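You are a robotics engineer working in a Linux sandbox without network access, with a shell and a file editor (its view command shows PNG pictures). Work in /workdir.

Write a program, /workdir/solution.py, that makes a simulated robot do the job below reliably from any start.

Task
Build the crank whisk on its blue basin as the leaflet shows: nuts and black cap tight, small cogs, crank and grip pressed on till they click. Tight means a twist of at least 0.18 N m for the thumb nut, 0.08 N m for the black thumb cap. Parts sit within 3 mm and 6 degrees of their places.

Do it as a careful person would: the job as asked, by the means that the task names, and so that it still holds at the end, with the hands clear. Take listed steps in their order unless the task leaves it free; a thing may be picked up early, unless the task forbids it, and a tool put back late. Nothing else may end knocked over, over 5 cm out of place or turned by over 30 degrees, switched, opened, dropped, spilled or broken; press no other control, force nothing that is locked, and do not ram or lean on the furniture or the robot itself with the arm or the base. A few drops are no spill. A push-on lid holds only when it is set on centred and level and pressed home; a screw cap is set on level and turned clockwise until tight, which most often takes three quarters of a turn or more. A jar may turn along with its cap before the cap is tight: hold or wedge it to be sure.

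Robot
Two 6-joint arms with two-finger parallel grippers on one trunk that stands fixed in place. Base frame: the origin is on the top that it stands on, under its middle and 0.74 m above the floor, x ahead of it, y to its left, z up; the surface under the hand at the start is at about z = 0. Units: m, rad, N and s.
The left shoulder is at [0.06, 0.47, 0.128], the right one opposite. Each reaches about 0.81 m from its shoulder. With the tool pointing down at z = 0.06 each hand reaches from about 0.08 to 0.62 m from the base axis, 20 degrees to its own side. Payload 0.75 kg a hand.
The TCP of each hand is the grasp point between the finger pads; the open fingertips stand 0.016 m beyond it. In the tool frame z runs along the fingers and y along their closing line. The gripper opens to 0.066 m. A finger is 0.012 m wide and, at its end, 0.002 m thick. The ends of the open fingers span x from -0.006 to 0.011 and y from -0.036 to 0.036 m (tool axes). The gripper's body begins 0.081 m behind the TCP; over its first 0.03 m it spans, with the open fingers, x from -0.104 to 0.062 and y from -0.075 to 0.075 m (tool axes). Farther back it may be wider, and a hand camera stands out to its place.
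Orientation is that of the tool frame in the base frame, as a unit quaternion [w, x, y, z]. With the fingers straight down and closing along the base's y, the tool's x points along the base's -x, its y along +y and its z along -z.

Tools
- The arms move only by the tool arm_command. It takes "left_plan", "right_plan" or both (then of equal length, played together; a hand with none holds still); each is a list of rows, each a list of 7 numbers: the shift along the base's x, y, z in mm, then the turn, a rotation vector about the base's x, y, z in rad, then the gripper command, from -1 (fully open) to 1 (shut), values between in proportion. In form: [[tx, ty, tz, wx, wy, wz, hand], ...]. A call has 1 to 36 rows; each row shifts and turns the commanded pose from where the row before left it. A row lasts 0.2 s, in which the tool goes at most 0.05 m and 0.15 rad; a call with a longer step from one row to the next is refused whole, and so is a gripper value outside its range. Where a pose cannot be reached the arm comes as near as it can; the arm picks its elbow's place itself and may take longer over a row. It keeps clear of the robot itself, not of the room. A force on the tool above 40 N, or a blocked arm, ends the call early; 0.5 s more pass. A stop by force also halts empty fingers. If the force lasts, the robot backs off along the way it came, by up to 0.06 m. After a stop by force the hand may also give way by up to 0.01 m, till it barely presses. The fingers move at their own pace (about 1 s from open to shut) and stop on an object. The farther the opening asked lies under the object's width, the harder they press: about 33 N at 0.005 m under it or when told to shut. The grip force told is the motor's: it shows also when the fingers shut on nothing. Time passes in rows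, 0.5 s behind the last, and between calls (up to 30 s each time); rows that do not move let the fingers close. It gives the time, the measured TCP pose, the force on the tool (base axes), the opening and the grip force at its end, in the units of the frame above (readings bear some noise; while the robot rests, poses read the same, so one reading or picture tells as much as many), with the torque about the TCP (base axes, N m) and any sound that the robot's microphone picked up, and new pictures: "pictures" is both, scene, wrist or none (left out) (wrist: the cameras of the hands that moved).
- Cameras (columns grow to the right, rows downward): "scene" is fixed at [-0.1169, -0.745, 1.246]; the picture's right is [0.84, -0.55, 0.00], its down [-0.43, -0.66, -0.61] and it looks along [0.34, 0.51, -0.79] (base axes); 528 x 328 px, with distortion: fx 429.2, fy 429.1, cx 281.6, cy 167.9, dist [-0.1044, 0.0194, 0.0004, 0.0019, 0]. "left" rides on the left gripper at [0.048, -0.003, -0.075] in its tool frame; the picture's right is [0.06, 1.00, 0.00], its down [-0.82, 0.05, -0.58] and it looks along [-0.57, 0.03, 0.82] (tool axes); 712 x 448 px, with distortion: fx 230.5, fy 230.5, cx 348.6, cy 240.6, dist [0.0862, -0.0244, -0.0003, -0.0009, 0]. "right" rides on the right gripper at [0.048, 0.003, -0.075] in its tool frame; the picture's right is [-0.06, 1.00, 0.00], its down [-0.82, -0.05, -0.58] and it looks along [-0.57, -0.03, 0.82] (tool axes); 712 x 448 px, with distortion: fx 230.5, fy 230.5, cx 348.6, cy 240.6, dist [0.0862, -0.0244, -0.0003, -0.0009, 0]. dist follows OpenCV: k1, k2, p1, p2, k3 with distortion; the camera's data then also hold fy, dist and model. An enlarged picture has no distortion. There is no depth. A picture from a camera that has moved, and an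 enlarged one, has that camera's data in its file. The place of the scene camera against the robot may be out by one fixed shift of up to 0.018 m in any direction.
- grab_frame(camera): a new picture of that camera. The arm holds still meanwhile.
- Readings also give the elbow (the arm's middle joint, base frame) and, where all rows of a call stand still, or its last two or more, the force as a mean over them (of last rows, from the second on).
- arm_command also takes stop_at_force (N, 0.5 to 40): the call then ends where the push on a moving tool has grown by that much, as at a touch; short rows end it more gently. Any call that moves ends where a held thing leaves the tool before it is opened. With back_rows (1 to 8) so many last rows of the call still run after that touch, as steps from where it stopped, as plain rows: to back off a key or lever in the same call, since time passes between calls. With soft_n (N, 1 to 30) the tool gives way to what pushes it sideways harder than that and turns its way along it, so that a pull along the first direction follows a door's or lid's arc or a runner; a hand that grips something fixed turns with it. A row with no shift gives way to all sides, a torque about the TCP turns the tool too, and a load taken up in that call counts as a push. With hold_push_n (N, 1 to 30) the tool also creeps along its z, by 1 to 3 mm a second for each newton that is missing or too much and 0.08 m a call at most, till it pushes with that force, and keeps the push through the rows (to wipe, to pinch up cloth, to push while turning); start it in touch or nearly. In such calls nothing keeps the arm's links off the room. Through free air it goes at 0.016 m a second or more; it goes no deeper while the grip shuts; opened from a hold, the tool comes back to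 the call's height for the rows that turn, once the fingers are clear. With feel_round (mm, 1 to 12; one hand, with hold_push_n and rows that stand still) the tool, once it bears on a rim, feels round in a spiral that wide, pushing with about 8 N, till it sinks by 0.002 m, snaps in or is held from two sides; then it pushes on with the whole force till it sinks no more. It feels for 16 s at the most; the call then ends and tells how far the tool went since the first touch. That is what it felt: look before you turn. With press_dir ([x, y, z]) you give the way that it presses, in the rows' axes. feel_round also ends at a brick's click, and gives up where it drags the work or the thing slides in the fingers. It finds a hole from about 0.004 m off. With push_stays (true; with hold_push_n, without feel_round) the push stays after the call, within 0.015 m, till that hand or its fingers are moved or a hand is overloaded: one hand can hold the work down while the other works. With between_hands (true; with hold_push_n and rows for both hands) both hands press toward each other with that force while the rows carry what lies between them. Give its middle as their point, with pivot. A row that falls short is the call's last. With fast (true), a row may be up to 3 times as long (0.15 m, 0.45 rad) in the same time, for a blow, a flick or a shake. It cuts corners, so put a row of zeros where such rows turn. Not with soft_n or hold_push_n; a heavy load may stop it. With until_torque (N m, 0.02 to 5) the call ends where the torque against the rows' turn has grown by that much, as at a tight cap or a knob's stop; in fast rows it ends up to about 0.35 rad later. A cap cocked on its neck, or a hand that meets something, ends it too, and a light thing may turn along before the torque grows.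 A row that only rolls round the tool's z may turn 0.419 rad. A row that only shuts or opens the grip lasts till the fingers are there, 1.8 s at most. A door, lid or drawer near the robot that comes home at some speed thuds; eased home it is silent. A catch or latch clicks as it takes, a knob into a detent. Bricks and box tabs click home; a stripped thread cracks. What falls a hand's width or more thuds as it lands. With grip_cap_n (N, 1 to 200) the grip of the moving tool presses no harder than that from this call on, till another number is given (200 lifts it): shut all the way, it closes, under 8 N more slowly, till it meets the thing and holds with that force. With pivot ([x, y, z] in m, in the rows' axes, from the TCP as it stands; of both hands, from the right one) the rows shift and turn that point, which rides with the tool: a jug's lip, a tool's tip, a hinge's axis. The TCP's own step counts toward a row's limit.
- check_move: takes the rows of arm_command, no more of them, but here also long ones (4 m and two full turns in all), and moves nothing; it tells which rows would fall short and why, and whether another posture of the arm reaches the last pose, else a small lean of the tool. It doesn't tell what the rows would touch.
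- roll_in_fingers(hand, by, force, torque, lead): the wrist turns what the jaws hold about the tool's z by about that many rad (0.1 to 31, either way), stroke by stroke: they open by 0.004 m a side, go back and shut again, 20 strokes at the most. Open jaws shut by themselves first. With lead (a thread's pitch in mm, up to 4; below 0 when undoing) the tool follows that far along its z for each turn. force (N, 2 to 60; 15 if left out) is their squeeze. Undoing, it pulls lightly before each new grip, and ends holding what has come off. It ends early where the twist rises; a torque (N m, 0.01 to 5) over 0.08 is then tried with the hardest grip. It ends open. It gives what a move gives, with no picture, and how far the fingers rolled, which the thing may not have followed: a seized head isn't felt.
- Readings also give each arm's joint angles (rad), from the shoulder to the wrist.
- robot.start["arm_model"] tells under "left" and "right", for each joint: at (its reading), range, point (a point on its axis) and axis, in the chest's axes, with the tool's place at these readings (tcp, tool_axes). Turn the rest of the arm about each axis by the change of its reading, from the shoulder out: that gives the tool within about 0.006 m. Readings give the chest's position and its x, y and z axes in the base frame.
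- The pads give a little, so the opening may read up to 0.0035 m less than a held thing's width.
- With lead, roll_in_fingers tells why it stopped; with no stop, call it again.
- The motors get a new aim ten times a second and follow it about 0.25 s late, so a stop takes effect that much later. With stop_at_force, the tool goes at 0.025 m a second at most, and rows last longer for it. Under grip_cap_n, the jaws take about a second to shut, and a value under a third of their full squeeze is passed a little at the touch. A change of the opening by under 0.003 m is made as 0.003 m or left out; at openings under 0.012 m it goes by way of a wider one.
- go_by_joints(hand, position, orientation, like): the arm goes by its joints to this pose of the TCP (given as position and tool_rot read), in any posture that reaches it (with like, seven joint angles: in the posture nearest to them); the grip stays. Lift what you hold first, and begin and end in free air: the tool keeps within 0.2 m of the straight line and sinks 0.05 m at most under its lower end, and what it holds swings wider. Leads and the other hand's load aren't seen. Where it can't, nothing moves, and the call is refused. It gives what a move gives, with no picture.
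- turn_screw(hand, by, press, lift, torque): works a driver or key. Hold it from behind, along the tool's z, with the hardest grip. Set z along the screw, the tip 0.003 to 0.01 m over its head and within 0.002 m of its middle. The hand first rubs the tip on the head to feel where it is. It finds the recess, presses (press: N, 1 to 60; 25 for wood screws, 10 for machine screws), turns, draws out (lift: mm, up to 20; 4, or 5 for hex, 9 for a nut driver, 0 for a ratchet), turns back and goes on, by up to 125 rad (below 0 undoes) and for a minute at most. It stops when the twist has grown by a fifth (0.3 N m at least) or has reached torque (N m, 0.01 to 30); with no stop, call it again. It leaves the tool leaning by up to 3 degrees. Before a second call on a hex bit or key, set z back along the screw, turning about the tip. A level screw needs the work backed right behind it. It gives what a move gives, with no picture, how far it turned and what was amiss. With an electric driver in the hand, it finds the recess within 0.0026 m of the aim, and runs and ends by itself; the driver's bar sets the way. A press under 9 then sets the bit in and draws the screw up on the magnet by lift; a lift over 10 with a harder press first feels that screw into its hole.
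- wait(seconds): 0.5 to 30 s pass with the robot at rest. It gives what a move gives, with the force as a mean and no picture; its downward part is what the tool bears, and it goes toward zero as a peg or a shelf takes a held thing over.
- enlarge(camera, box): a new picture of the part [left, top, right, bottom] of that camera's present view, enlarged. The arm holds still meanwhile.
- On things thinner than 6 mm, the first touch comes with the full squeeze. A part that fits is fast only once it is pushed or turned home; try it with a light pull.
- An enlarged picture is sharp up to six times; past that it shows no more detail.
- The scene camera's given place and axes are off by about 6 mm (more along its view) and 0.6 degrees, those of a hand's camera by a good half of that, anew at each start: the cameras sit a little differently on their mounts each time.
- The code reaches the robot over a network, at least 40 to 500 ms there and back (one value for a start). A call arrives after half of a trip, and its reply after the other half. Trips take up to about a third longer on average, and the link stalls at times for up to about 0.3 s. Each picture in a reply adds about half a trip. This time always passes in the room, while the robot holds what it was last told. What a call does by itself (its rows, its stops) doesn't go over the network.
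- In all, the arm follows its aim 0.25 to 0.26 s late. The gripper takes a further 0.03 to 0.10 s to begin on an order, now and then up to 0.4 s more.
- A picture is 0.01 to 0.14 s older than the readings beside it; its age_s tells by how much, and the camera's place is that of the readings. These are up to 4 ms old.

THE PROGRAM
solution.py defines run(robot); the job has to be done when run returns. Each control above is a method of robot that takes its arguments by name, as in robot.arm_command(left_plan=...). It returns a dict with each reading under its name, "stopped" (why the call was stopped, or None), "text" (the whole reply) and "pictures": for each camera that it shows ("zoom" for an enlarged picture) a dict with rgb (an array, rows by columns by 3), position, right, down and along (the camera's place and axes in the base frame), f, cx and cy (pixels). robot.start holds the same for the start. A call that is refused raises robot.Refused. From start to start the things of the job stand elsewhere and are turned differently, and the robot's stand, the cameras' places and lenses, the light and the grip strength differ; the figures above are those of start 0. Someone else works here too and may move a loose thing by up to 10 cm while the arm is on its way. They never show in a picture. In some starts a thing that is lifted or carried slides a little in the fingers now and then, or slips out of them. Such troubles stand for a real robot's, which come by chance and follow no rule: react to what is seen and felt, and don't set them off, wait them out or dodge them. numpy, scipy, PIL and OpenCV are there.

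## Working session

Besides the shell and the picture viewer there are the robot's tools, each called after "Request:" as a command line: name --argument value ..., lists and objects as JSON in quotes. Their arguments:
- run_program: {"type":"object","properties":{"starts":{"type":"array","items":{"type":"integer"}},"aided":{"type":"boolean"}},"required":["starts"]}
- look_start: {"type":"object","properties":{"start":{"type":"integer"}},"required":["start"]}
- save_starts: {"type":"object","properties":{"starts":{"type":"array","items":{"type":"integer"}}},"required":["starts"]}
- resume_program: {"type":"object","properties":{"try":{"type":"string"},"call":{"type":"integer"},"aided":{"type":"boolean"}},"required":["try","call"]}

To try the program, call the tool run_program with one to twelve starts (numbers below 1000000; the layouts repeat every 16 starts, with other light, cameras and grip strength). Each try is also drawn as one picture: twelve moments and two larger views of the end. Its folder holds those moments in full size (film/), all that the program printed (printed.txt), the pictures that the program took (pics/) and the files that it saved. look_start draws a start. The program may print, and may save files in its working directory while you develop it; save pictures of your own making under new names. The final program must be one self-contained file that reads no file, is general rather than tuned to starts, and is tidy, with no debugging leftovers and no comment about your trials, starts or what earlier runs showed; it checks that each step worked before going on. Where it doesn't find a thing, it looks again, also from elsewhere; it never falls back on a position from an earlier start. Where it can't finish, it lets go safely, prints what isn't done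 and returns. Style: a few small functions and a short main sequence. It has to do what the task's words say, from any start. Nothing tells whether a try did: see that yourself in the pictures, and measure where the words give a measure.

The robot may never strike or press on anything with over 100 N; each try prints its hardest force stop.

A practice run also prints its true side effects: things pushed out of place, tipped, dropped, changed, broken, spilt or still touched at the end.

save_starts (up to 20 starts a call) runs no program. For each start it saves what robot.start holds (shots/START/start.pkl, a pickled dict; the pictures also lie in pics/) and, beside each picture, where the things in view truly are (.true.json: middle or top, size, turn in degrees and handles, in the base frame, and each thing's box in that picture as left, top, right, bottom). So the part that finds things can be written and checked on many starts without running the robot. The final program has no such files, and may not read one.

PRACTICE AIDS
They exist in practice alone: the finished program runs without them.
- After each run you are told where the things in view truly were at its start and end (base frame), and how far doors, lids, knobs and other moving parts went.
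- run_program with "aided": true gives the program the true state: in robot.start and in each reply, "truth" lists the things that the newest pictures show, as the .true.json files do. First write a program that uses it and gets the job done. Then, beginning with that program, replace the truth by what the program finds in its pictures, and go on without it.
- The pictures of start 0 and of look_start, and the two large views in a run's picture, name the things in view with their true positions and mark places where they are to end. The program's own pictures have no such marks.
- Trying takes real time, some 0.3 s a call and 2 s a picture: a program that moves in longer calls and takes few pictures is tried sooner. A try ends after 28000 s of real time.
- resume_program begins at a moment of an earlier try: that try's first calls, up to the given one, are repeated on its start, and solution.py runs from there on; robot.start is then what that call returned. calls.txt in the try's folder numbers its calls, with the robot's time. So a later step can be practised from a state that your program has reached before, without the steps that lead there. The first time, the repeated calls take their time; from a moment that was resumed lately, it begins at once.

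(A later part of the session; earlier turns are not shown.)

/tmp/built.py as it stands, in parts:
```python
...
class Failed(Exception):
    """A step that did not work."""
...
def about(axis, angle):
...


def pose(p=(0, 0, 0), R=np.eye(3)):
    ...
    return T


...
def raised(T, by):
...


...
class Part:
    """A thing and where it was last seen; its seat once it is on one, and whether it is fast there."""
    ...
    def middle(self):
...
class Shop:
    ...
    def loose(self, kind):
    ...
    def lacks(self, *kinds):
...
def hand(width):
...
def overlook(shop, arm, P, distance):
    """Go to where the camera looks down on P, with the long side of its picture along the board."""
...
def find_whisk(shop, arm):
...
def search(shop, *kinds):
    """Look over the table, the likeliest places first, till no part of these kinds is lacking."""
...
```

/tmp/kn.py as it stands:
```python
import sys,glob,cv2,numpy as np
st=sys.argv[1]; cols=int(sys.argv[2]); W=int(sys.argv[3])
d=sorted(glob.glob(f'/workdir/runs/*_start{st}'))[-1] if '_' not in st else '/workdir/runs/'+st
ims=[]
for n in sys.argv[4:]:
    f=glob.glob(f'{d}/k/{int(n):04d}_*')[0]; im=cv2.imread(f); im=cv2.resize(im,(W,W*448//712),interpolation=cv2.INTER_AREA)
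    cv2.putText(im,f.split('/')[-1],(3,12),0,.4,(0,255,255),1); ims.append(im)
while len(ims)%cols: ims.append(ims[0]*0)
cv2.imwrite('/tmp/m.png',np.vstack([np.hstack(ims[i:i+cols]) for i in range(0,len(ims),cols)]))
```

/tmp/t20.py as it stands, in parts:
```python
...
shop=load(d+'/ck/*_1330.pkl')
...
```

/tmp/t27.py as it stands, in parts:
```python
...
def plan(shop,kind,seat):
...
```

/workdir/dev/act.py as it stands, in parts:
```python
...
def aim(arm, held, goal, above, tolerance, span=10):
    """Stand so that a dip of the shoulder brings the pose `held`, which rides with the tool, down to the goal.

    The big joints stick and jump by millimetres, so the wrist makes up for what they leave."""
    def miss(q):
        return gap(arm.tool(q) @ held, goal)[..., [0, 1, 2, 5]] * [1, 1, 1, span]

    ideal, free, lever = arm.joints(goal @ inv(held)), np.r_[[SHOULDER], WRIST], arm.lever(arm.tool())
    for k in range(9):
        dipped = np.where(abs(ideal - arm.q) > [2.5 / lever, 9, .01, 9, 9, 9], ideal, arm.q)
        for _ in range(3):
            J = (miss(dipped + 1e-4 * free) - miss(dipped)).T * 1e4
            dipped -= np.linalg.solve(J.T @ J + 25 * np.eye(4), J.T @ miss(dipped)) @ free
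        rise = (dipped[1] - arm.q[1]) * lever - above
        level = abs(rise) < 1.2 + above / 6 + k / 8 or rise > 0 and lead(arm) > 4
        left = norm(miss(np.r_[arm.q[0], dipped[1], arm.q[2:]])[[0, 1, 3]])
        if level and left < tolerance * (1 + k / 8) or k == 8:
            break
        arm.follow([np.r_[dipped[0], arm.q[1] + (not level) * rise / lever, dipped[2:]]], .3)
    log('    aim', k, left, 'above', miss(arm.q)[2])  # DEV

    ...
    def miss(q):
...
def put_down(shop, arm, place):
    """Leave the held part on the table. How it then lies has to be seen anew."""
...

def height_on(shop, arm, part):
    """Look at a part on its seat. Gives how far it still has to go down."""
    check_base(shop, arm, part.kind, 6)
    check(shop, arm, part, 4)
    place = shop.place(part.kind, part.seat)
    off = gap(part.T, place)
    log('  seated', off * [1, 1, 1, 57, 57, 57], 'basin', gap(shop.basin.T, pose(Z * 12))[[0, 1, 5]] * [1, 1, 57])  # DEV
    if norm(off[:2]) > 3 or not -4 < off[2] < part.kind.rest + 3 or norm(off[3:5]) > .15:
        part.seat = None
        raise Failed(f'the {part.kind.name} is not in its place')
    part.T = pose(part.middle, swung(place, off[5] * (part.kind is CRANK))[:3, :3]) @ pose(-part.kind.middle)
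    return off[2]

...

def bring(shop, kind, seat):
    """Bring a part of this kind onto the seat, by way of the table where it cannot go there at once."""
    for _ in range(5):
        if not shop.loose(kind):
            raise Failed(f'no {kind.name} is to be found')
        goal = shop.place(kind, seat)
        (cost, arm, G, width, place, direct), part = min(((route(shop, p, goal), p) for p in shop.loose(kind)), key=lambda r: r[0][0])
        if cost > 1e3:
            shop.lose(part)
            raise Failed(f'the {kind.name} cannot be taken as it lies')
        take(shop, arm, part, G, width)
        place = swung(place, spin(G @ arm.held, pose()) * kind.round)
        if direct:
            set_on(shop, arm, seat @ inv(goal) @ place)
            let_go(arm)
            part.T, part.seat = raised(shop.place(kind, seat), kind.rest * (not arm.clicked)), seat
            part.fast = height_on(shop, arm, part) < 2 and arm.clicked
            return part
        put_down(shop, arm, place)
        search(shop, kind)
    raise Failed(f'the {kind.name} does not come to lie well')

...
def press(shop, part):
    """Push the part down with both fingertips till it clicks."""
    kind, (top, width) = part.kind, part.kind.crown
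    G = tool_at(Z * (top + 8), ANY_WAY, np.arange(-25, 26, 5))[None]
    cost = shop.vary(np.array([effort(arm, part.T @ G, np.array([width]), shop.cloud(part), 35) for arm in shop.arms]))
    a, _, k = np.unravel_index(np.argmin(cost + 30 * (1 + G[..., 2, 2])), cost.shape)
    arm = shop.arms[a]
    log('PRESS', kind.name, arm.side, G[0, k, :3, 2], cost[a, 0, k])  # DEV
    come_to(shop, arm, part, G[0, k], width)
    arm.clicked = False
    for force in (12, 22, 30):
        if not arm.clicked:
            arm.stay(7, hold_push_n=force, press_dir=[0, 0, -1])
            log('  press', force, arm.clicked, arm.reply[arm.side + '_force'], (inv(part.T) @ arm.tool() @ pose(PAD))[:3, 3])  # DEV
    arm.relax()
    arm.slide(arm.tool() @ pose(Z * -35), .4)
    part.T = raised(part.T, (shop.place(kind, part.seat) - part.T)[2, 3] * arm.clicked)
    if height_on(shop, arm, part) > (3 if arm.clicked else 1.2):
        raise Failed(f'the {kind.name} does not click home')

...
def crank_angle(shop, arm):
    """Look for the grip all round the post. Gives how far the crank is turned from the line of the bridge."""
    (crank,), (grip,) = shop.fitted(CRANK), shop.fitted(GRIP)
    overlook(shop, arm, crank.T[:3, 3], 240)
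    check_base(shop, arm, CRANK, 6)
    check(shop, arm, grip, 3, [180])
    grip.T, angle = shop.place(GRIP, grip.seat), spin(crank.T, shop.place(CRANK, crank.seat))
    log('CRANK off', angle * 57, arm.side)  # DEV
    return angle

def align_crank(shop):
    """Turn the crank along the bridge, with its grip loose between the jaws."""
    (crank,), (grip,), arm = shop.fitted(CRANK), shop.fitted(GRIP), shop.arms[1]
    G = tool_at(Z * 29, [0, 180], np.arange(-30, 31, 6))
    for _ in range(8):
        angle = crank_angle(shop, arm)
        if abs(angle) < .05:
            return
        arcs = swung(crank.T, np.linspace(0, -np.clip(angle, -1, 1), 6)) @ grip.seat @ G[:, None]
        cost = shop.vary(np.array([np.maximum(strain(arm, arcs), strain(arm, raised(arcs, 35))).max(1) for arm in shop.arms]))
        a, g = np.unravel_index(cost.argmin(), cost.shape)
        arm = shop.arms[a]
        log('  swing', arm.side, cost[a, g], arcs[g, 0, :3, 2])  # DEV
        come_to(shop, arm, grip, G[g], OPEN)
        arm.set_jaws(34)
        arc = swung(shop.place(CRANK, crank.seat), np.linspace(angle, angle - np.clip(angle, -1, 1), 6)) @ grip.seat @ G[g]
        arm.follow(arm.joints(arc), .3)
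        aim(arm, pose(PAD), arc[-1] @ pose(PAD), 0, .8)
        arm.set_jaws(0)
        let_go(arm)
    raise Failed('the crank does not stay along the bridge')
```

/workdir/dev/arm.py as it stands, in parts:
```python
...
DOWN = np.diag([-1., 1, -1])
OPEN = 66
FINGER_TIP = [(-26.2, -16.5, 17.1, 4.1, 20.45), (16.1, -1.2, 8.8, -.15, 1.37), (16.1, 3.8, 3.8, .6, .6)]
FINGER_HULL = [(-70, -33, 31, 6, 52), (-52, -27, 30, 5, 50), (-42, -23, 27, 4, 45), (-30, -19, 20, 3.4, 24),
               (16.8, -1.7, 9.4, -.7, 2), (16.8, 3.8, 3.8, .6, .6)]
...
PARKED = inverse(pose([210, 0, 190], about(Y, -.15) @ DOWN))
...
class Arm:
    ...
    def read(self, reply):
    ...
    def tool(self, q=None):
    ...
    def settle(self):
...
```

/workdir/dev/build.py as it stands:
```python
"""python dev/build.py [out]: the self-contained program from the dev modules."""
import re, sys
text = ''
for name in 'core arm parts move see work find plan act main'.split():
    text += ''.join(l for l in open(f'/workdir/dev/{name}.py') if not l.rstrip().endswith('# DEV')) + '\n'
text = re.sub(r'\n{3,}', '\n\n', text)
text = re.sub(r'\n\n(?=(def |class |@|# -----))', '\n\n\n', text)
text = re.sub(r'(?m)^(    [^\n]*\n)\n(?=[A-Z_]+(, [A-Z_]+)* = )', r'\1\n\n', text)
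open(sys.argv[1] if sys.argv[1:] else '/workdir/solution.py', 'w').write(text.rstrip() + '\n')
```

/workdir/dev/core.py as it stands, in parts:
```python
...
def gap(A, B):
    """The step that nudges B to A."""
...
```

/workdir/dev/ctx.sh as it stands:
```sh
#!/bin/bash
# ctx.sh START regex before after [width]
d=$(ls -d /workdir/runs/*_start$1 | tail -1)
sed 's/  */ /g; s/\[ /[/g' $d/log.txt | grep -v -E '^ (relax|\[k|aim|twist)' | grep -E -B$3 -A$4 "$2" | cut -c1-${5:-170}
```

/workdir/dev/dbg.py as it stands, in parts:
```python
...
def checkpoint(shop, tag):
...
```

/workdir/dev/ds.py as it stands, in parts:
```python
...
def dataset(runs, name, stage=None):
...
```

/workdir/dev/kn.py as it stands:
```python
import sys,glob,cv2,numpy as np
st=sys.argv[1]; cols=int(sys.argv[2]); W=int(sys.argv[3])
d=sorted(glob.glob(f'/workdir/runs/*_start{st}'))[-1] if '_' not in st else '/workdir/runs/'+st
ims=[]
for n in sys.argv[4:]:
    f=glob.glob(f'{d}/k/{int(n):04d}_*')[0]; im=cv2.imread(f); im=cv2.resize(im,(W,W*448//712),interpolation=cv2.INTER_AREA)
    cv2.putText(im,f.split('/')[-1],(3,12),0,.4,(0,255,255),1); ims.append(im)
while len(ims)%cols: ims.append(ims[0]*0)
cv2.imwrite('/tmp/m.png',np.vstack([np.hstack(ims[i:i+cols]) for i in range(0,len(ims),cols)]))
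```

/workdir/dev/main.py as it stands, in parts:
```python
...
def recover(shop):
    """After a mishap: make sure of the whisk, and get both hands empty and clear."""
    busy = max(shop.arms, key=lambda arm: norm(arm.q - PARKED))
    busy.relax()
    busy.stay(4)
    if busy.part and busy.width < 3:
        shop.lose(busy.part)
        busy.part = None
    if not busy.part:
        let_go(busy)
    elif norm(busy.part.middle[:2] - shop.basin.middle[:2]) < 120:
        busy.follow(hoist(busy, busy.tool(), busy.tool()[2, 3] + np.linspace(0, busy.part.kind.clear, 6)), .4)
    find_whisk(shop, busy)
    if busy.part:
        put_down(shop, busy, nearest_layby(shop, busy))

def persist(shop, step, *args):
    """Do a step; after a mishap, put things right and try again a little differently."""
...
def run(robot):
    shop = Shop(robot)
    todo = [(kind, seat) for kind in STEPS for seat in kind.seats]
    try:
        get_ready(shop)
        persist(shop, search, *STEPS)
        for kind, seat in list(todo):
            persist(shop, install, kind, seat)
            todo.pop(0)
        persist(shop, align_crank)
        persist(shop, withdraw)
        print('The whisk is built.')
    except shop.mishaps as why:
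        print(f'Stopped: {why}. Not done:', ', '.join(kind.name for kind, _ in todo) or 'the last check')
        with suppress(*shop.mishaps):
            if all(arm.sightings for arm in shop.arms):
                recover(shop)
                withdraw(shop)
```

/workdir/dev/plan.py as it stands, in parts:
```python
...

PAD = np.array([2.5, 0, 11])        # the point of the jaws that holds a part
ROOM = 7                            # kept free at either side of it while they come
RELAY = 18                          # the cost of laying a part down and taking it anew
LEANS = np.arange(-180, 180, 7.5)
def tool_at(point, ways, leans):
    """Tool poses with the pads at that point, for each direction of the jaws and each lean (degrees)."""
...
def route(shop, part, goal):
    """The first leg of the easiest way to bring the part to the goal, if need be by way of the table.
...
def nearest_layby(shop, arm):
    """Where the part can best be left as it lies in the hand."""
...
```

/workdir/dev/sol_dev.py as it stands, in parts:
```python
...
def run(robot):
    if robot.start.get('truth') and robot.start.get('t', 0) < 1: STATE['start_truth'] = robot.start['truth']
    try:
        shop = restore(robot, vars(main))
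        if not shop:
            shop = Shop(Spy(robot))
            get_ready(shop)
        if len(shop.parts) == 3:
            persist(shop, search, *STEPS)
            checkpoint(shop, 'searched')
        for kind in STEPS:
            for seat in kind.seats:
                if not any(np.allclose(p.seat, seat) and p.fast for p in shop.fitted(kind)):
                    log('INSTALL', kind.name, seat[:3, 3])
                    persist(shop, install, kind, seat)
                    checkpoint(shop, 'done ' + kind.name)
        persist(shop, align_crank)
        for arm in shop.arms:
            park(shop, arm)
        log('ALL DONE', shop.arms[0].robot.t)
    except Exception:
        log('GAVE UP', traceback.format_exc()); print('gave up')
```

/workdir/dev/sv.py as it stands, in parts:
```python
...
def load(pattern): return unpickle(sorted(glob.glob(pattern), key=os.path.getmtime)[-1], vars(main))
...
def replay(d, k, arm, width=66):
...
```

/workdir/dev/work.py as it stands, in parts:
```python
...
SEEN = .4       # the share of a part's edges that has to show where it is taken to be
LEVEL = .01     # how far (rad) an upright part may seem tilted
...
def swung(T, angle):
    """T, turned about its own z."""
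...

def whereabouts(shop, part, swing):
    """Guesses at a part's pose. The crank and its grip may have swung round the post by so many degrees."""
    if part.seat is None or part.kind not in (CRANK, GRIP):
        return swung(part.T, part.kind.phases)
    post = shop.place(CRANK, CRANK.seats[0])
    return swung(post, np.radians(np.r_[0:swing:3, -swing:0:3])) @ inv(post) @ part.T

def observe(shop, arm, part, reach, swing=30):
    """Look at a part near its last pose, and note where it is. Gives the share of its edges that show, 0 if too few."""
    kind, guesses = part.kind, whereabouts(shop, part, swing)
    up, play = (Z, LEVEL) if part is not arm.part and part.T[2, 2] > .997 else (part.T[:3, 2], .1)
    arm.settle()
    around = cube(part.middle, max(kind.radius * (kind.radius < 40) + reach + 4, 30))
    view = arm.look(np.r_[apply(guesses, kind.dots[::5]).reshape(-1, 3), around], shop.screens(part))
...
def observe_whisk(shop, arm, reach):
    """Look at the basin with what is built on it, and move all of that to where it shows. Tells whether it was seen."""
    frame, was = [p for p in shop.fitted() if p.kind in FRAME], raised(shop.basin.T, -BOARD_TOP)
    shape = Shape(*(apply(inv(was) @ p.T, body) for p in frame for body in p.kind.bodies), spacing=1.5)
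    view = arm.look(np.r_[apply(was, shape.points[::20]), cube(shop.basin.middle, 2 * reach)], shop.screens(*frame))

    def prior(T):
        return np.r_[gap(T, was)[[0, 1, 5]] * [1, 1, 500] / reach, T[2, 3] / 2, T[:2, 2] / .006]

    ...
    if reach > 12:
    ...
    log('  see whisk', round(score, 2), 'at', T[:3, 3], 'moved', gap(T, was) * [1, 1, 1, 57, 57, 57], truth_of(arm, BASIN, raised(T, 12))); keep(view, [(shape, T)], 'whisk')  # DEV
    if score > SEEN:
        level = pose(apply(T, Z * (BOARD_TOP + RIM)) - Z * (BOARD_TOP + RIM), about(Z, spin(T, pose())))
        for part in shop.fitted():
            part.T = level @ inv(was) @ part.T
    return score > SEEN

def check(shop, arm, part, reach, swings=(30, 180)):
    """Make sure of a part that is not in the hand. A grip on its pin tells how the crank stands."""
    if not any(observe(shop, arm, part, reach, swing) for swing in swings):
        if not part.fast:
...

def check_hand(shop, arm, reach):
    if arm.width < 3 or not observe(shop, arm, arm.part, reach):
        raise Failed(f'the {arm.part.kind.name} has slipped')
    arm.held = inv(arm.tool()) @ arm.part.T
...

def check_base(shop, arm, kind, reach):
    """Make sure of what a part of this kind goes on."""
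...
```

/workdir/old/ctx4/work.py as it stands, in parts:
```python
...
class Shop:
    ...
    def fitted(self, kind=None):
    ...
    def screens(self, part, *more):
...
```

View /tmp/m.png

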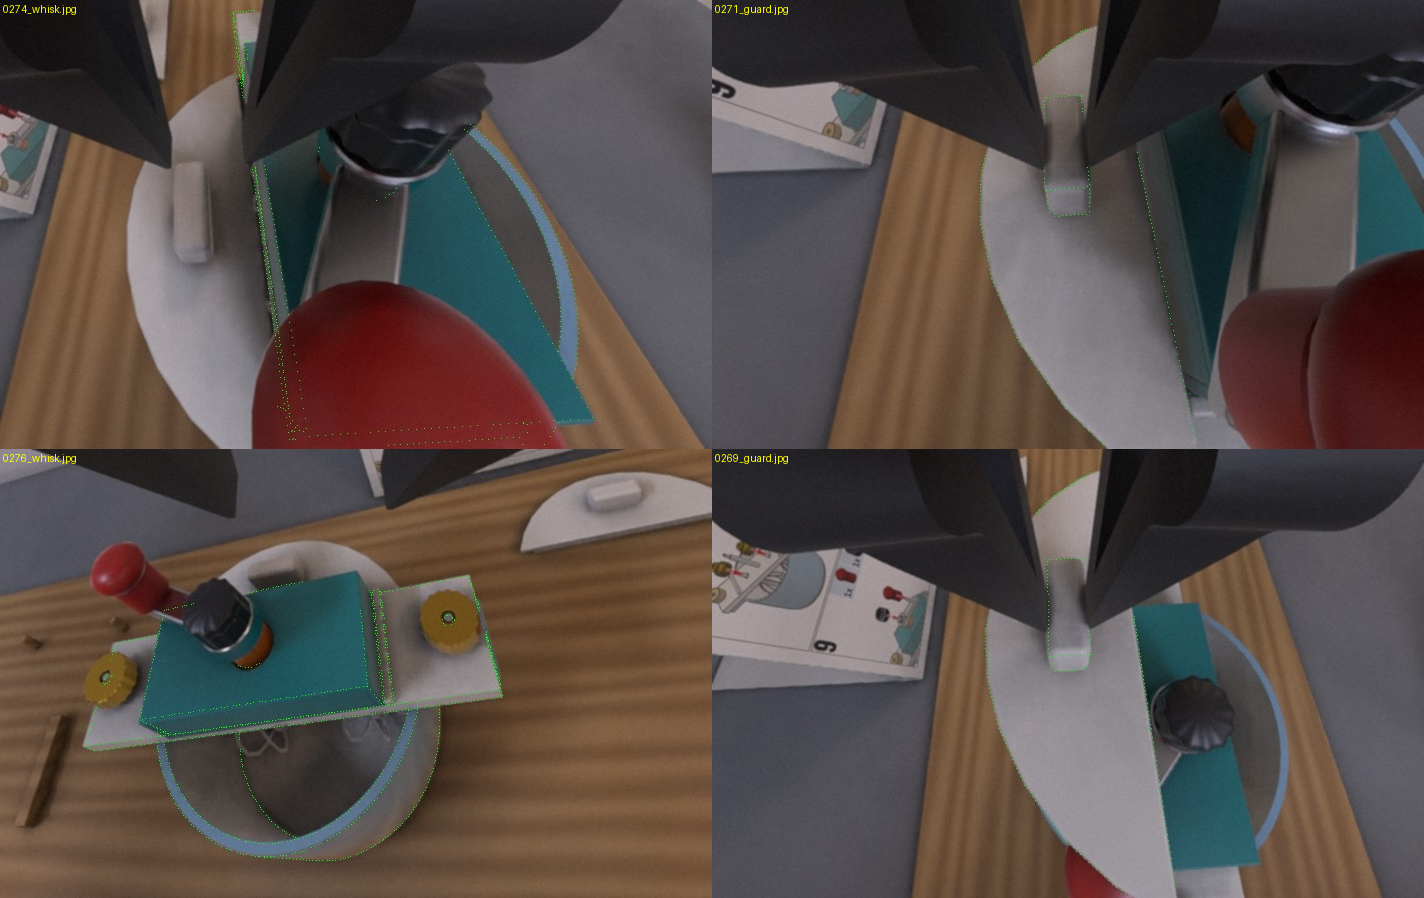

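```bash
cd /workdir; dev/ctx.sh 88 "FAILED install Failed\('the beater" 0 16 170 | grep -v "see whisk" | head -34; dev/ctx.sh 82 "FAILED install Failed\('the whisk" 4 4 190 | head; dev/py dev/kk.py 3 500 '88::see beater 0.17' '88::see beater 0.22' '82::see whisk 0.[0-3]'
```

```text
FAILED install Failed('the beater has slipped') 249.3 call 182 
 travel left [-23.37 68.87 315.88] spare 3.462 top 315.884
 travel left [-240.6 -118.4 114.15] spare -0.137 top 313.153
 put down [-10.62 -12.57 22.28 -2.58 0.35 -0.85] 14.689
 >> 267.8 left hand out of reach, approached as far as the arm can: row 1 (row 1: the arm can't take that pose from this posture; short by 0.0 m and 0.07 rad)
 travel left [-74.47 470.02 319.16] spare 5.0 top 319.16
 travel right [-280.87 -178.16 317.13] spare 5.0 top 325.111
SCAN [-251.11 -121.19 0. ] right 283.7
 spot [-257. -158. 20.] [74. 100.] ('beater', 0.76, 1.68, 1.3, 98.0, array([-270., -175., 22.]), '| err [-1.13 -0.64 0.29] tilt 97.6/98 yaw -15.0')
 route beater 2.358 direct 2.358 left take 0.594 put 1.764 left 0.0 G [0.5 0. -0.87] 10 to [0.56 -34.27 23.7 ] [0. 0. 1.]
 route beater 10.051 direct 10.051 right take 5.988 put 4.063 left 0.0 G [-0.79 0. -0.61] 10 to [0.56 -34.27 23.7 ] [0. 0. 1.]
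 travel right [-75.55 -467.08 319.57] spare 5.0 top 321.563
 travel left [134.43 39.11 141.87] spare 5.0 top 321.335
 see beater 0.75 at [148.19 21.56 12.87] moved [-0.1 0.78 0.49 0.03 -0.22 0.05] | err [0.11 0.45 0.87] tilt 0.1/0 yaw 142.0
 see beater 0.75 at [147.73 21.49 12.74] moved [-0.47 -0.07 -0.13 -0.02 0.13 0. ] | err [-0.23 0.39 0.74] tilt 0.1/0 yaw 142.0
 width 9.0 32.7 held0 [45.98 -0.43 83.82]
--
FAILED install Failed('the beater has slipped') 306.9 call 216 
 travel left [-18.9 120.78 294.74] spare 4.194 top 294.736
 travel left [99.27 122.14 127.58] spare 1.663 top 296.415
 put down [5.24 -5.91 19.39 -1.5 -1.18 0.09] 15.738
 travel left [65.86 204.72 309.62] spare 5.0 top 309.622
SCAN [111.13 121.11 0. ] left 330.7
 spot [118. 105. 20.] [67. 69.] ('beater', 0.71, 1.68, 0.6, 0.0, array([103., 119., 68.]), '| err [0.42 -0.1 0.19] tilt 0.2/0 yaw 133.0')
 route beater 9.99 direct 9.99 right take 6.171 put 3.819 left 0.0 G [-0.79 0. -0.61] 10 to [0.42 -34.32 24.04] [0. 0. 1.]
 route beater 2.206 direct 2.206 left take 0.786 put 1.42 left 0.0 G [0.5 0. -0.87] 10 to [0.42 -34.32 24.04] [0. 0. 1.]
 travel left [104.46 141.99 141.68] spare 5.0 top 313.042
 see beater 0.76 at [102.9 119.47 12.85] moved [-0.45 0.39 0.66 -0.14 -0.23 0.19] | err [-0.26 0.43 0.85] tilt 0.2/0 yaw 133.0
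 see beater 0.76 at [102.49 119.65 12.91] moved [-0.41 0.19 0.06 0.03 0.04 0.1 ] | err [-0.63 0.58 0.91] tilt 0.1/0 yaw 133.0
 width 8.6 32.9 held0 [44.81 0.47 83.05]
 see beater 0.79 at [101.12 121.06 38.73] moved [0.67 0.22 2.28 0.03 -0.02 0.07] | err [-0.1 0.51 0.73] tilt 1.0/1 yaw 133.0
 held [43.88 1.08 80.93] [-0.51 -0.01 -0.86] width 8.6
 travel left [-1.43 -31.84 233.06] spare 0.28 top 233.059
 seated [-0.26 -0.31 0.86 -0.01 -0.07 -0. ] basin [13. -6.6 -7.47]
 >> 1005.2 stopped in row 7 (right hand): the held thing left the tool; the commanded pose is now the measured one
 stroke 2.352 0.0 [33.92 -42.1 81.74 -18.38 -85.82 -164.5 ] [-0.2, 0.07, 0.01]
 see whisk 0.17 at [11.7 -8.53 1.39] moved [-1.3 -1.93 1.53 0.05 0.03 -0. ] | err [10.73 2.42 1.29] tilt 0.1/0 yaw -87.0
FAILED install Failed('the whisk is not where it was') 1031.3 call 660 
 travel right [-41.69 -79.94 309.31] spare 5.0 top 309.348
 see whisk 0.78 at [1.99 -11.01 0.41] moved [-11.02 -4.41 0.54 -0.15 0.1 10.33] | err [1.07 0.16 0.31] tilt 0.2/0 yaw -87.0
 travel right [30.95 -135.55 254.89] spare 5.0 top 310.273
 see whisk 0.71 at [1.81 -10.52 0.65] moved [-0.33 0.19 0.25 -0.13 0.16 0.02] | err [0.98 0.61 0.55] tilt 0.2/0 yaw -87.0
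3
```

View /tmp/m.png

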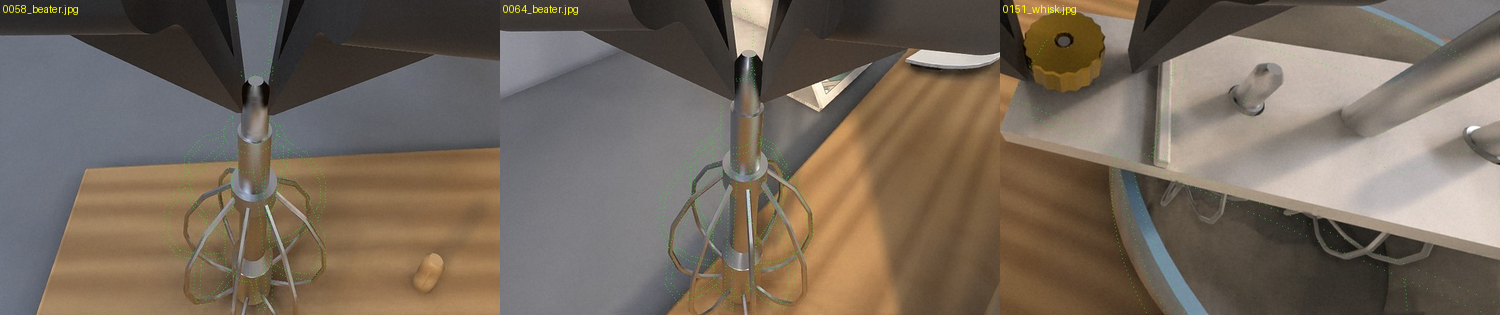

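```bash
cd /workdir; dev/ctx.sh 82 "FAILED install Failed\('the whisk" 75 0 170 | grep -v "see whisk\|see thumb" | cut -c1-150 | head -60; for d in runs/03[57]_*; do echo -n "$d "; grep " seated" $d/log.txt | sed 's/.*basin//' | tr -s ' ' | awk '{gsub(/[][]/,""); m=sqrt($1*$1+$2*$2); if(m>M)M=m; a=$3<0?-$3:$3; if(a>A)A=a} END{print M, A}'; done
```

```text
 width 24.8 31.4 held0 [-2. 0.28 20.92]
 held [-5.28 -0.33 26.07] [0.36 -0.01 -0.93] width 0.0
 travel left [1.91 -89.91 215.49] spare 0.676 top 215.491
 >> 690.7 stopped in row 1 (left hand): the held thing left the tool; the commanded pose is now the measured one
FAILED install Failed('the thumb nut has slipped out') 690.7 call 476 
 travel left [-12.53 74.88 315.45] spare 5.0 top 315.45
 travel left [-107.6 401.92 322.78] spare 5.0 top 332.676
SCAN [-85.48 387.21 0. ] left 707.9
 spot [-78. 390. 20.] [29. 33.] ('thumb nut', 0.8, 1.75, 1.3, 0.0, array([-83., 389., 18.]), '| err [1.56 0.92 -1.54] tilt 0.1/0 yaw 56.0')
 route thumb nut 6.059 direct 6.059 left take 3.861 put 2.198 left 0.0 G [-0.61 0. -0.79] 28 to [2.15 -94.92 117.56] [0. 0. 1.]
 travel left [-55.03 405.87 60.11] spare 5.0 top 324.44
 width 25.2 32.0 held0 [-4.88 0.44 20.26]
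 held [-5.51 0.53 21.15] [0.59 -0. -0.81] width 25.2
 travel left [2.29 -86.87 209.88] spare 0.792 top 209.885
 held [-5.53 0.61 21.25] [0.59 -0.01 -0.81] width 25.2
 held [-5.57 0.64 21.33] [0.59 -0.01 -0.81] width 25.2
 lower 0 [-0.53 -0.3 21.16 -0.25 0.13 0.05] lead [-4. -6. -3. 1. -5. -1.]
 lower 0 [-0.83 -0.67 17.09 0.1 0.13 0.05] lead [-2. -5. -5. -4. -1. 1.]
 lower 0 [-0.92 -0.31 10.24 0.74 0.46 0.03] lead [-1. -9. -5. -6. -2. 2.]
 lower 0 [-0.91 -0.95 9.46 0.58 0.51 0.18] lead [-1. -3. -8. -4. 4. 2.]
 lower 0 [-0.57 -0.17 4.75 1.02 0.74 0.11] lead [-2. -3. -9. -4. 2. 0.]
 held [-5.56 0.54 20.95] [0.59 -0. -0.81] width 25.2
 on [-0.48 0.14 5.17 0.96 0.36 0.11]
 seated [-0.35 0.63 5.47 0.12 0.07 -0. ] basin [-0.41 1.38 2.3 ]
== CK set thumb nut call 527 t 751.5
TIGHTEN right 41 [-0.1 -0.03 -0.99]
 travel left [-73.96 420.06 321.07] spare 5.0 top 324.187
 travel right [8.18 -93.14 184.18] spare 5.0 top 318.264
 stroke 2.516 25.2 [4.5 0.25 2.53 -0.48 -10.01 -5.64] [0.04, -0.17, 0.12]
 seated [-0.64 -0.19 5.09 0.02 -0.01 0. ] basin [3.03 -0.3 0.72]
 stroke 2.519 25.2 [2.4 -1.09 6.55 7.64 -13.29 -4.83] [-0.2, -0.09, 0.03]
 seated [-0.37 -0.49 4.36 0.01 0. -0. ] basin [4.9 -0.96 -1.37]
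 stroke 2.518 26.8 [0.74 1.28 1.5 -4.68 -3.58 -1.18] [0.15, -0.23, 0.03]
 seated [-0.43 -0.17 3.64 0.04 -0.06 -0. ] basin [5.98 -2.02 -2.49]
 stroke 2.506 25.2 [2.01 -8.6 18.03 1.59 -20.81 -9.08] [0.15, -0.22, 0.12]
 seated [-0.35 -0.45 2.57 0.04 0.01 -0. ] basin [6.64 -2.72 -3.72]
 stroke 2.507 24.8 [3.92 1.57 0.82 3.2 -6.97 -9.59] [0.31, -0.22, 0.09]
 seated [-0.33 -0.39 2. 0.04 -0.01 -0. ] basin [7.97 -3.49 -4.94]
 stroke 2.512 24.8 [3.41 -1.4 6.89 -0.07 -15. -6.2 ] [0.46, -0.32, 0.11]
 seated [-0.38 -0.39 1.3 0.09 -0.13 -0. ] basin [11.8 -5.77 -6.37]
 stroke 2.506 26.8 [-1.32 -3.83 12.2 7.4 -14.64 -12.08] [0.28, -0.48, 0.12]
 seated [-0.26 -0.31 0.86 -0.01 -0.07 -0. ] basin [13. -6.6 -7.47]
 >> 1005.2 stopped in row 7 (right hand): the held thing left the tool; the commanded pose is now the measured one
 stroke 2.352 0.0 [33.92 -42.1 81.74 -18.38 -85.82 -164.5 ] [-0.2, 0.07, 0.01]
FAILED install Failed('the whisk is not where it was') 1031.3 call 660 
runs/035_start71 4.04085 1.95
runs/035_start72 6.414 6.47
runs/035_start73 6.0426 7.4
runs/035_start75 2.9563 2.16
runs/035_start77 3.60606 2.06
runs/035_start78 1.97023 0.95
runs/037_start81 5.82592 2.15
runs/037_start82 14.5794 7.47
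runs/037_start88 5.9591 3.23
runs/037_start89 3.56115 2.61
runs/037_start94 5.63213 5.54
runs/037_start95 4.4483 1.73
```

```bash
cd /workdir; mkdir -p old/ctx7; cp dev/*.py old/ctx7/; python - <<'E'
import re
def sub(f, a, b):
    s = open(f).read(); assert s.count(a) == 1, (f, a, s.count(a)); open(f, 'w').write(s.replace(a, b))
sub('dev/plan.py', "PAD = np.array([2.5, 0, 11])        # the point of the jaws that holds a part\nROOM = 7                            # kept free at either side of it while they come\nRELAY = 18                          # the cost",
    "ROOM = 7        # kept free at either side of a part while the jaws come\nRELAY = 18      # the cost")
sub('dev/arm.py', "OPEN = 66\n", "OPEN = 66\nPAD = np.array([2.5, 0, 11])                       # the point of the jaws that holds a part\n")
sub('dev/work.py', '''def whereabouts(shop, part, swing):
    """Guesses at a part's pose. The crank and its grip may have swung round the post by so many degrees."""
    if part.seat is None or part.kind not in (CRANK, GRIP):
        return swung(part.T, part.kind.phases)
    post = shop.place(CRANK, CRANK.seats[0])
    return swung(post, np.radians(np.r_[0:swing:3, -swing:0:3])) @ inv(post) @ part.T

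def observe(shop, arm, part, reach, swing=30):
    """Look at a part near its last pose, and note where it is. Gives the share of its edges that show, 0 if too few."""
    kind, guesses = part.kind, whereabouts(shop, part, swing)
    up, play = (Z, LEVEL) if part is not arm.part and part.T[2, 2] > .997 else (part.T[:3, 2], .1)
    arm.settle()
''', '''def whereabouts(shop, arm, part, astray):
    """Guesses at a part's pose. Gone astray, it may have slid and tipped in the hand, or swung far round with the crank."""
    if part is arm.part and astray:
        tipped = arm.tool() @ pose(PAD, about(Y, [0, -.15, .15])) @ pose(-PAD) @ arm.held
        return raised(tipped[:, None], np.arange(0, -30, -5)).reshape(-1, 4, 4)
    if part.seat is None or part.kind not in (CRANK, GRIP):
        return swung(part.T, part.kind.phases)
    post, swing = shop.place(CRANK, CRANK.seats[0]), 180 if astray else 30
    return swung(post, np.radians(np.r_[0:swing:3, -swing:0:3])) @ inv(post) @ part.T

def observe(shop, arm, part, reach, astray):
    """Look at a part near its last pose, and note where it is. Gives the share of its edges that show, 0 if too few."""
    arm.settle()
    kind, guesses = part.kind, whereabouts(shop, arm, part, astray)
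    up, play = (Z, LEVEL) if part is not arm.part and part.T[2, 2] > .997 else (part.T[:3, 2], .1)
''')
sub('dev/work.py', '''def check(shop, arm, part, reach, swings=(30, 180)):
    """Make sure of a part that is not in the hand. A grip on its pin tells how the crank stands."""
    if not any(observe(shop, arm, part, reach, swing) for swing in swings):''', '''def check(shop, arm, part, reach, astray=False):
    """Make sure of a part that is not in the hand. A grip on its pin tells how the crank stands."""
    if not (observe(shop, arm, part, reach, astray) or observe(shop, arm, part, reach, True)):''')
sub('dev/work.py', '''    if arm.width < 3 or not observe(shop, arm, arm.part, reach):
''', '''    if not (observe(shop, arm, arm.part, reach, False) or observe(shop, arm, arm.part, 4, True)) or arm.width < 3:
''')
sub('dev/work.py', '''    if score > SEEN:
        level =''', '''    seen = score > SEEN + .1 * (reach > 12)
    if seen:
        level =''')
sub('dev/work.py', '''            part.T = level @ inv(was) @ part.T
    return score > SEEN''', '''            part.T = level @ inv(was) @ part.T
    return seen''')
sub('dev/act.py', "check(shop, arm, grip, 3, [180])", "check(shop, arm, grip, 3, astray=True)")
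sub('dev/act.py', "left = norm(miss(np.r_[arm.q[0], dipped[1], arm.q[2:]])[[0, 1, 3]])", "left = norm(miss(np.r_[arm.q[0], dipped[1], arm.q[2:]]) * [1, 1, .4, 1])")
sub('dev/act.py', "G = tool_at(Z * 29, [0, 180], np.arange(-30, 31, 6))", "G = tool_at(Z * 29, [0, 180, -30, 30, 150, 210], np.arange(-36, 37, 6))")
sub('dev/act.py', "for arm in shop.arms]))\n        a, g = np.unravel_index(cost.argmin(), cost.shape)", "for arm in shop.arms]))\n        a, g = np.unravel_index(np.argmin(cost + 6 * abs(G[:, 0, 1])), cost.shape)")
s = open('dev/act.py').read()
a, b = s.index('def height_on'), s.index('def bring')
s = s[:a] + '''def sits(shop, arm, part):
    """Look whether a part is on its seat."""
    check_base(shop, arm, part.kind, 6)
    check(shop, arm, part, 4)
    place = shop.place(part.kind, part.seat)
    off = gap(part.T, place)
    log('  seated', off * [1, 1, 1, 57, 57, 57], 'basin', gap(shop.basin.T, pose(Z * 12))[[0, 1, 5]] * [1, 1, 57])  # DEV
    well = norm(off[:2]) < 3 and -4 < off[2] < part.kind.rest + 3 and norm(off[3:5]) < .15
    if well:
        part.T = pose(part.middle, swung(place, off[5] * (part.kind is CRANK))[:3, :3]) @ pose(-part.kind.middle)
    return well

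def height_on(shop, arm, part):
    """How far a part on its seat still has to go down."""
    if not sits(shop, arm, part):
        raise Failed(f'the {part.kind.name} is not in its place')
    return (part.T - shop.place(part.kind, part.seat))[2, 3]

def left_on(shop, kind, seat):
    """The part that a mishap has left on this seat, if any. One that the table does not show is sought there too."""
    search(shop, kind)
    known = [p for p in shop.fitted(kind) if not p.fast]
    part, = known or [Part(kind, raised(shop.place(kind, seat), kind.rest / 2), seat)]
    arm = shop.arms[int(part.middle[1] < 0)]
    if known or shop.lacks(kind):
        overlook(shop, arm, part.middle, 190 + kind.radius)
        if not known and observe_whisk(shop, arm, 6) and observe(shop, arm, part, 5, True) > .52:
            shop.parts.append(part)
    if part in shop.parts and sits(shop, arm, part):
        return part
    part.seat = None

''' + s[b:]
open('dev/act.py', 'w').write(s)
sub('dev/act.py', '''        if not shop.loose(kind):
            raise Failed(f'no {kind.name} is to be found')
        goal = shop.place(kind, seat)
        (cost, arm, G, width, place, direct), part = min(((route(shop, p, goal), p) for p in shop.loose(kind)), key=lambda r: r[0][0])
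''', '''        goal = shop.place(kind, seat)
        parts = [p for p in shop.loose(kind) if norm(p.middle[:2] - shop.basin.middle[:2]) < 120] or shop.loose(kind)
        if not parts:
            raise Failed(f'no {kind.name} is to be found')
        (cost, arm, G, width, place, direct), part = min(((route(shop, p, goal), p) for p in parts), key=lambda r: r[0][0])
''')
sub('dev/act.py', '''"""Bring a part of this kind onto the seat, by way of the table where it cannot go there at once."""''', '''"""Bring a part of this kind onto the seat, if need be by way of the table. One that lies on the whisk comes first."""''')
sub('dev/main.py', '''    busy = max(shop.arms, key=lambda arm: norm(arm.q - PARKED))
''', '''    idle, busy = sorted(shop.arms, key=lambda arm: (bool(arm.part), norm(arm.q - PARKED)))
''')
sub('dev/main.py', '''    find_whisk(shop, busy)
    if busy.part:
        put_down(shop, busy, nearest_layby(shop, busy))
''', '''    try:
        find_whisk(shop, idle if busy.part else busy)
    finally:
        if busy.part:
            put_down(shop, busy, nearest_layby(shop, busy))
''')
sub('dev/main.py', '''            todo.pop(0)
        persist(shop, align_crank)
''', '''            todo.pop(0)
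            if shop.fitted(CAP):
                persist(shop, align_crank)
''')
sub('dev/sol_dev.py', '''                    checkpoint(shop, 'done ' + kind.name)
        persist(shop, align_crank)
''', '''                    checkpoint(shop, 'done ' + kind.name)
                    if shop.fitted(CAP): persist(shop, align_crank)
''')
E
cat /tmp/t20.py | head -50
```

```text
from sv import *
import time
d='/workdir/runs/032_start48'
shop=load(d+'/ck/*_1330.pkl')
arm=shop.arms[0]
fs=sorted(glob.glob(d+'/pics/*zoom.json'), key=lambda f: int(os.path.basename(f).split('_')[0]))
print(len(fs))
for k in (259,260):
    v=replay(d,k,arm)
    arm.settle=lambda: None
    def look(P,screens=()):
        v.screens=v.screens[:1]+list(screens); return v
    arm.look=look
    print(observe_whisk(shop,arm,100))
    (crank,), (grip,) = shop.fitted(CRANK), shop.fitted(GRIP)
    home = shop.place(CRANK, crank.seat)
    t=time.time()
    print(check(shop, arm, grip, 3, [180]), time.time()-t)
    print(np.degrees(np.arctan2(*apply(inv(home), grip.middle)[1::-1])), grip.middle)
    print(observe(shop, arm, shop.fitted(CAP)[0], 3))
```

```bash
cd /workdir; python - <<'E'
def sub(f, a, b):
    s = open(f).read(); assert s.count(a) == 1, (f, a, s.count(a)); open(f, 'w').write(s.replace(a, b))
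sub('dev/work.py', '''    seen = score > SEEN + .1 * (reach > 12)
    if seen:
''', '''    if score > SEEN:
''')
sub('dev/work.py', "    return seen", "    return score > SEEN")
E
cat > /tmp/t30.py <<'E'
from ds import *
import time
for runs,name in ((['037_start88'],'beater'),(['037_start88'],'housing'),(['037_start81'],'guard')):
    D=dataset(runs,name); kind=[k for k in STEPS if k.name==name][0]
    for i,e in enumerate(D):
        if e['score']>.4 or not e['held']: continue
        shop=load(e['ck']); arm=shop.arms[e['arm'].side=='right']
        v=replay(e['d'],e['k'],arm,{'beater':9,'housing':55,'guard':31}[name]); arm.q=v.q
        part=min(shop.loose(kind),key=lambda p:norm(p.middle-e['at']))
        R=part.T[:3,:3] if name!='housing' else shop.place(kind,kind.seats[0])[:3,:3]
        part.T=pose(e['at']-e['moved'][:3],R); arm.part=part; arm.held=inv(arm.tool())@part.T
        arm.settle=lambda: None
        def look(P,screens=()):
            v.screens=v.screens[:1]+list(screens); return v
        arm.look=look
        T0=part.T.copy(); t=time.time()
        s=observe(shop,arm,part,4,True)
        print(name,e['k'],e['score'],'->',s,gap(part.T,T0)*[1,1,1,57,57,57],'true move',e['moved'][:3]-e['err'],round(time.time()-t,1))
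E
dev/py /tmp/t30.py
```

```text
beater 58 0.17 -> 0.7429837457820921 [  0.24  -2.32 -28.69  -1.02   0.27   0.  ] true move [  0.82  -1.24 -29.  ] 0.2
beater 64 0.22 -> 0.7420807828632118 [  1.48   0.08 -18.65   0.1   -0.25  -0.  ] true move [ -0.31   2.81 -18.83] 0.2
housing 209 0.39 -> 0.5452241207720921 [ 0.22 -1.52 -2.2   1.56  0.45  0.05] true move [ 0.96  3.83 -3.11] 0.2
guard 280 0.14 -> 0.6756460953135277 [  0.92  -3.2  -29.48  -0.05  -0.09  -0.32] true move [ -1.5   -0.05 -26.69] 0.1
```

```bash
cd /workdir; sed -i 's/3, \[180\])/3, True)/; s/\[0\], 3))/[0], 3, False))/' /tmp/t20.py; dev/py /tmp/t20.py 2>&1 | tail -9; cp dev/sol_dev.py solution.py; python dev/build.py /tmp/built.py; python -m pyflakes /tmp/built.py 2>&1 | head
```

```text
304
True
None 0.39354944229125977
-117.17590286225088 [-49.19  25.59 186.47]
0.8585374526859525
True
None 0.355151891708374
-116.64787649551538 [-49.17  24.73 184.12]
0.8295161631566922
python3.13: No module named pyflakes
```

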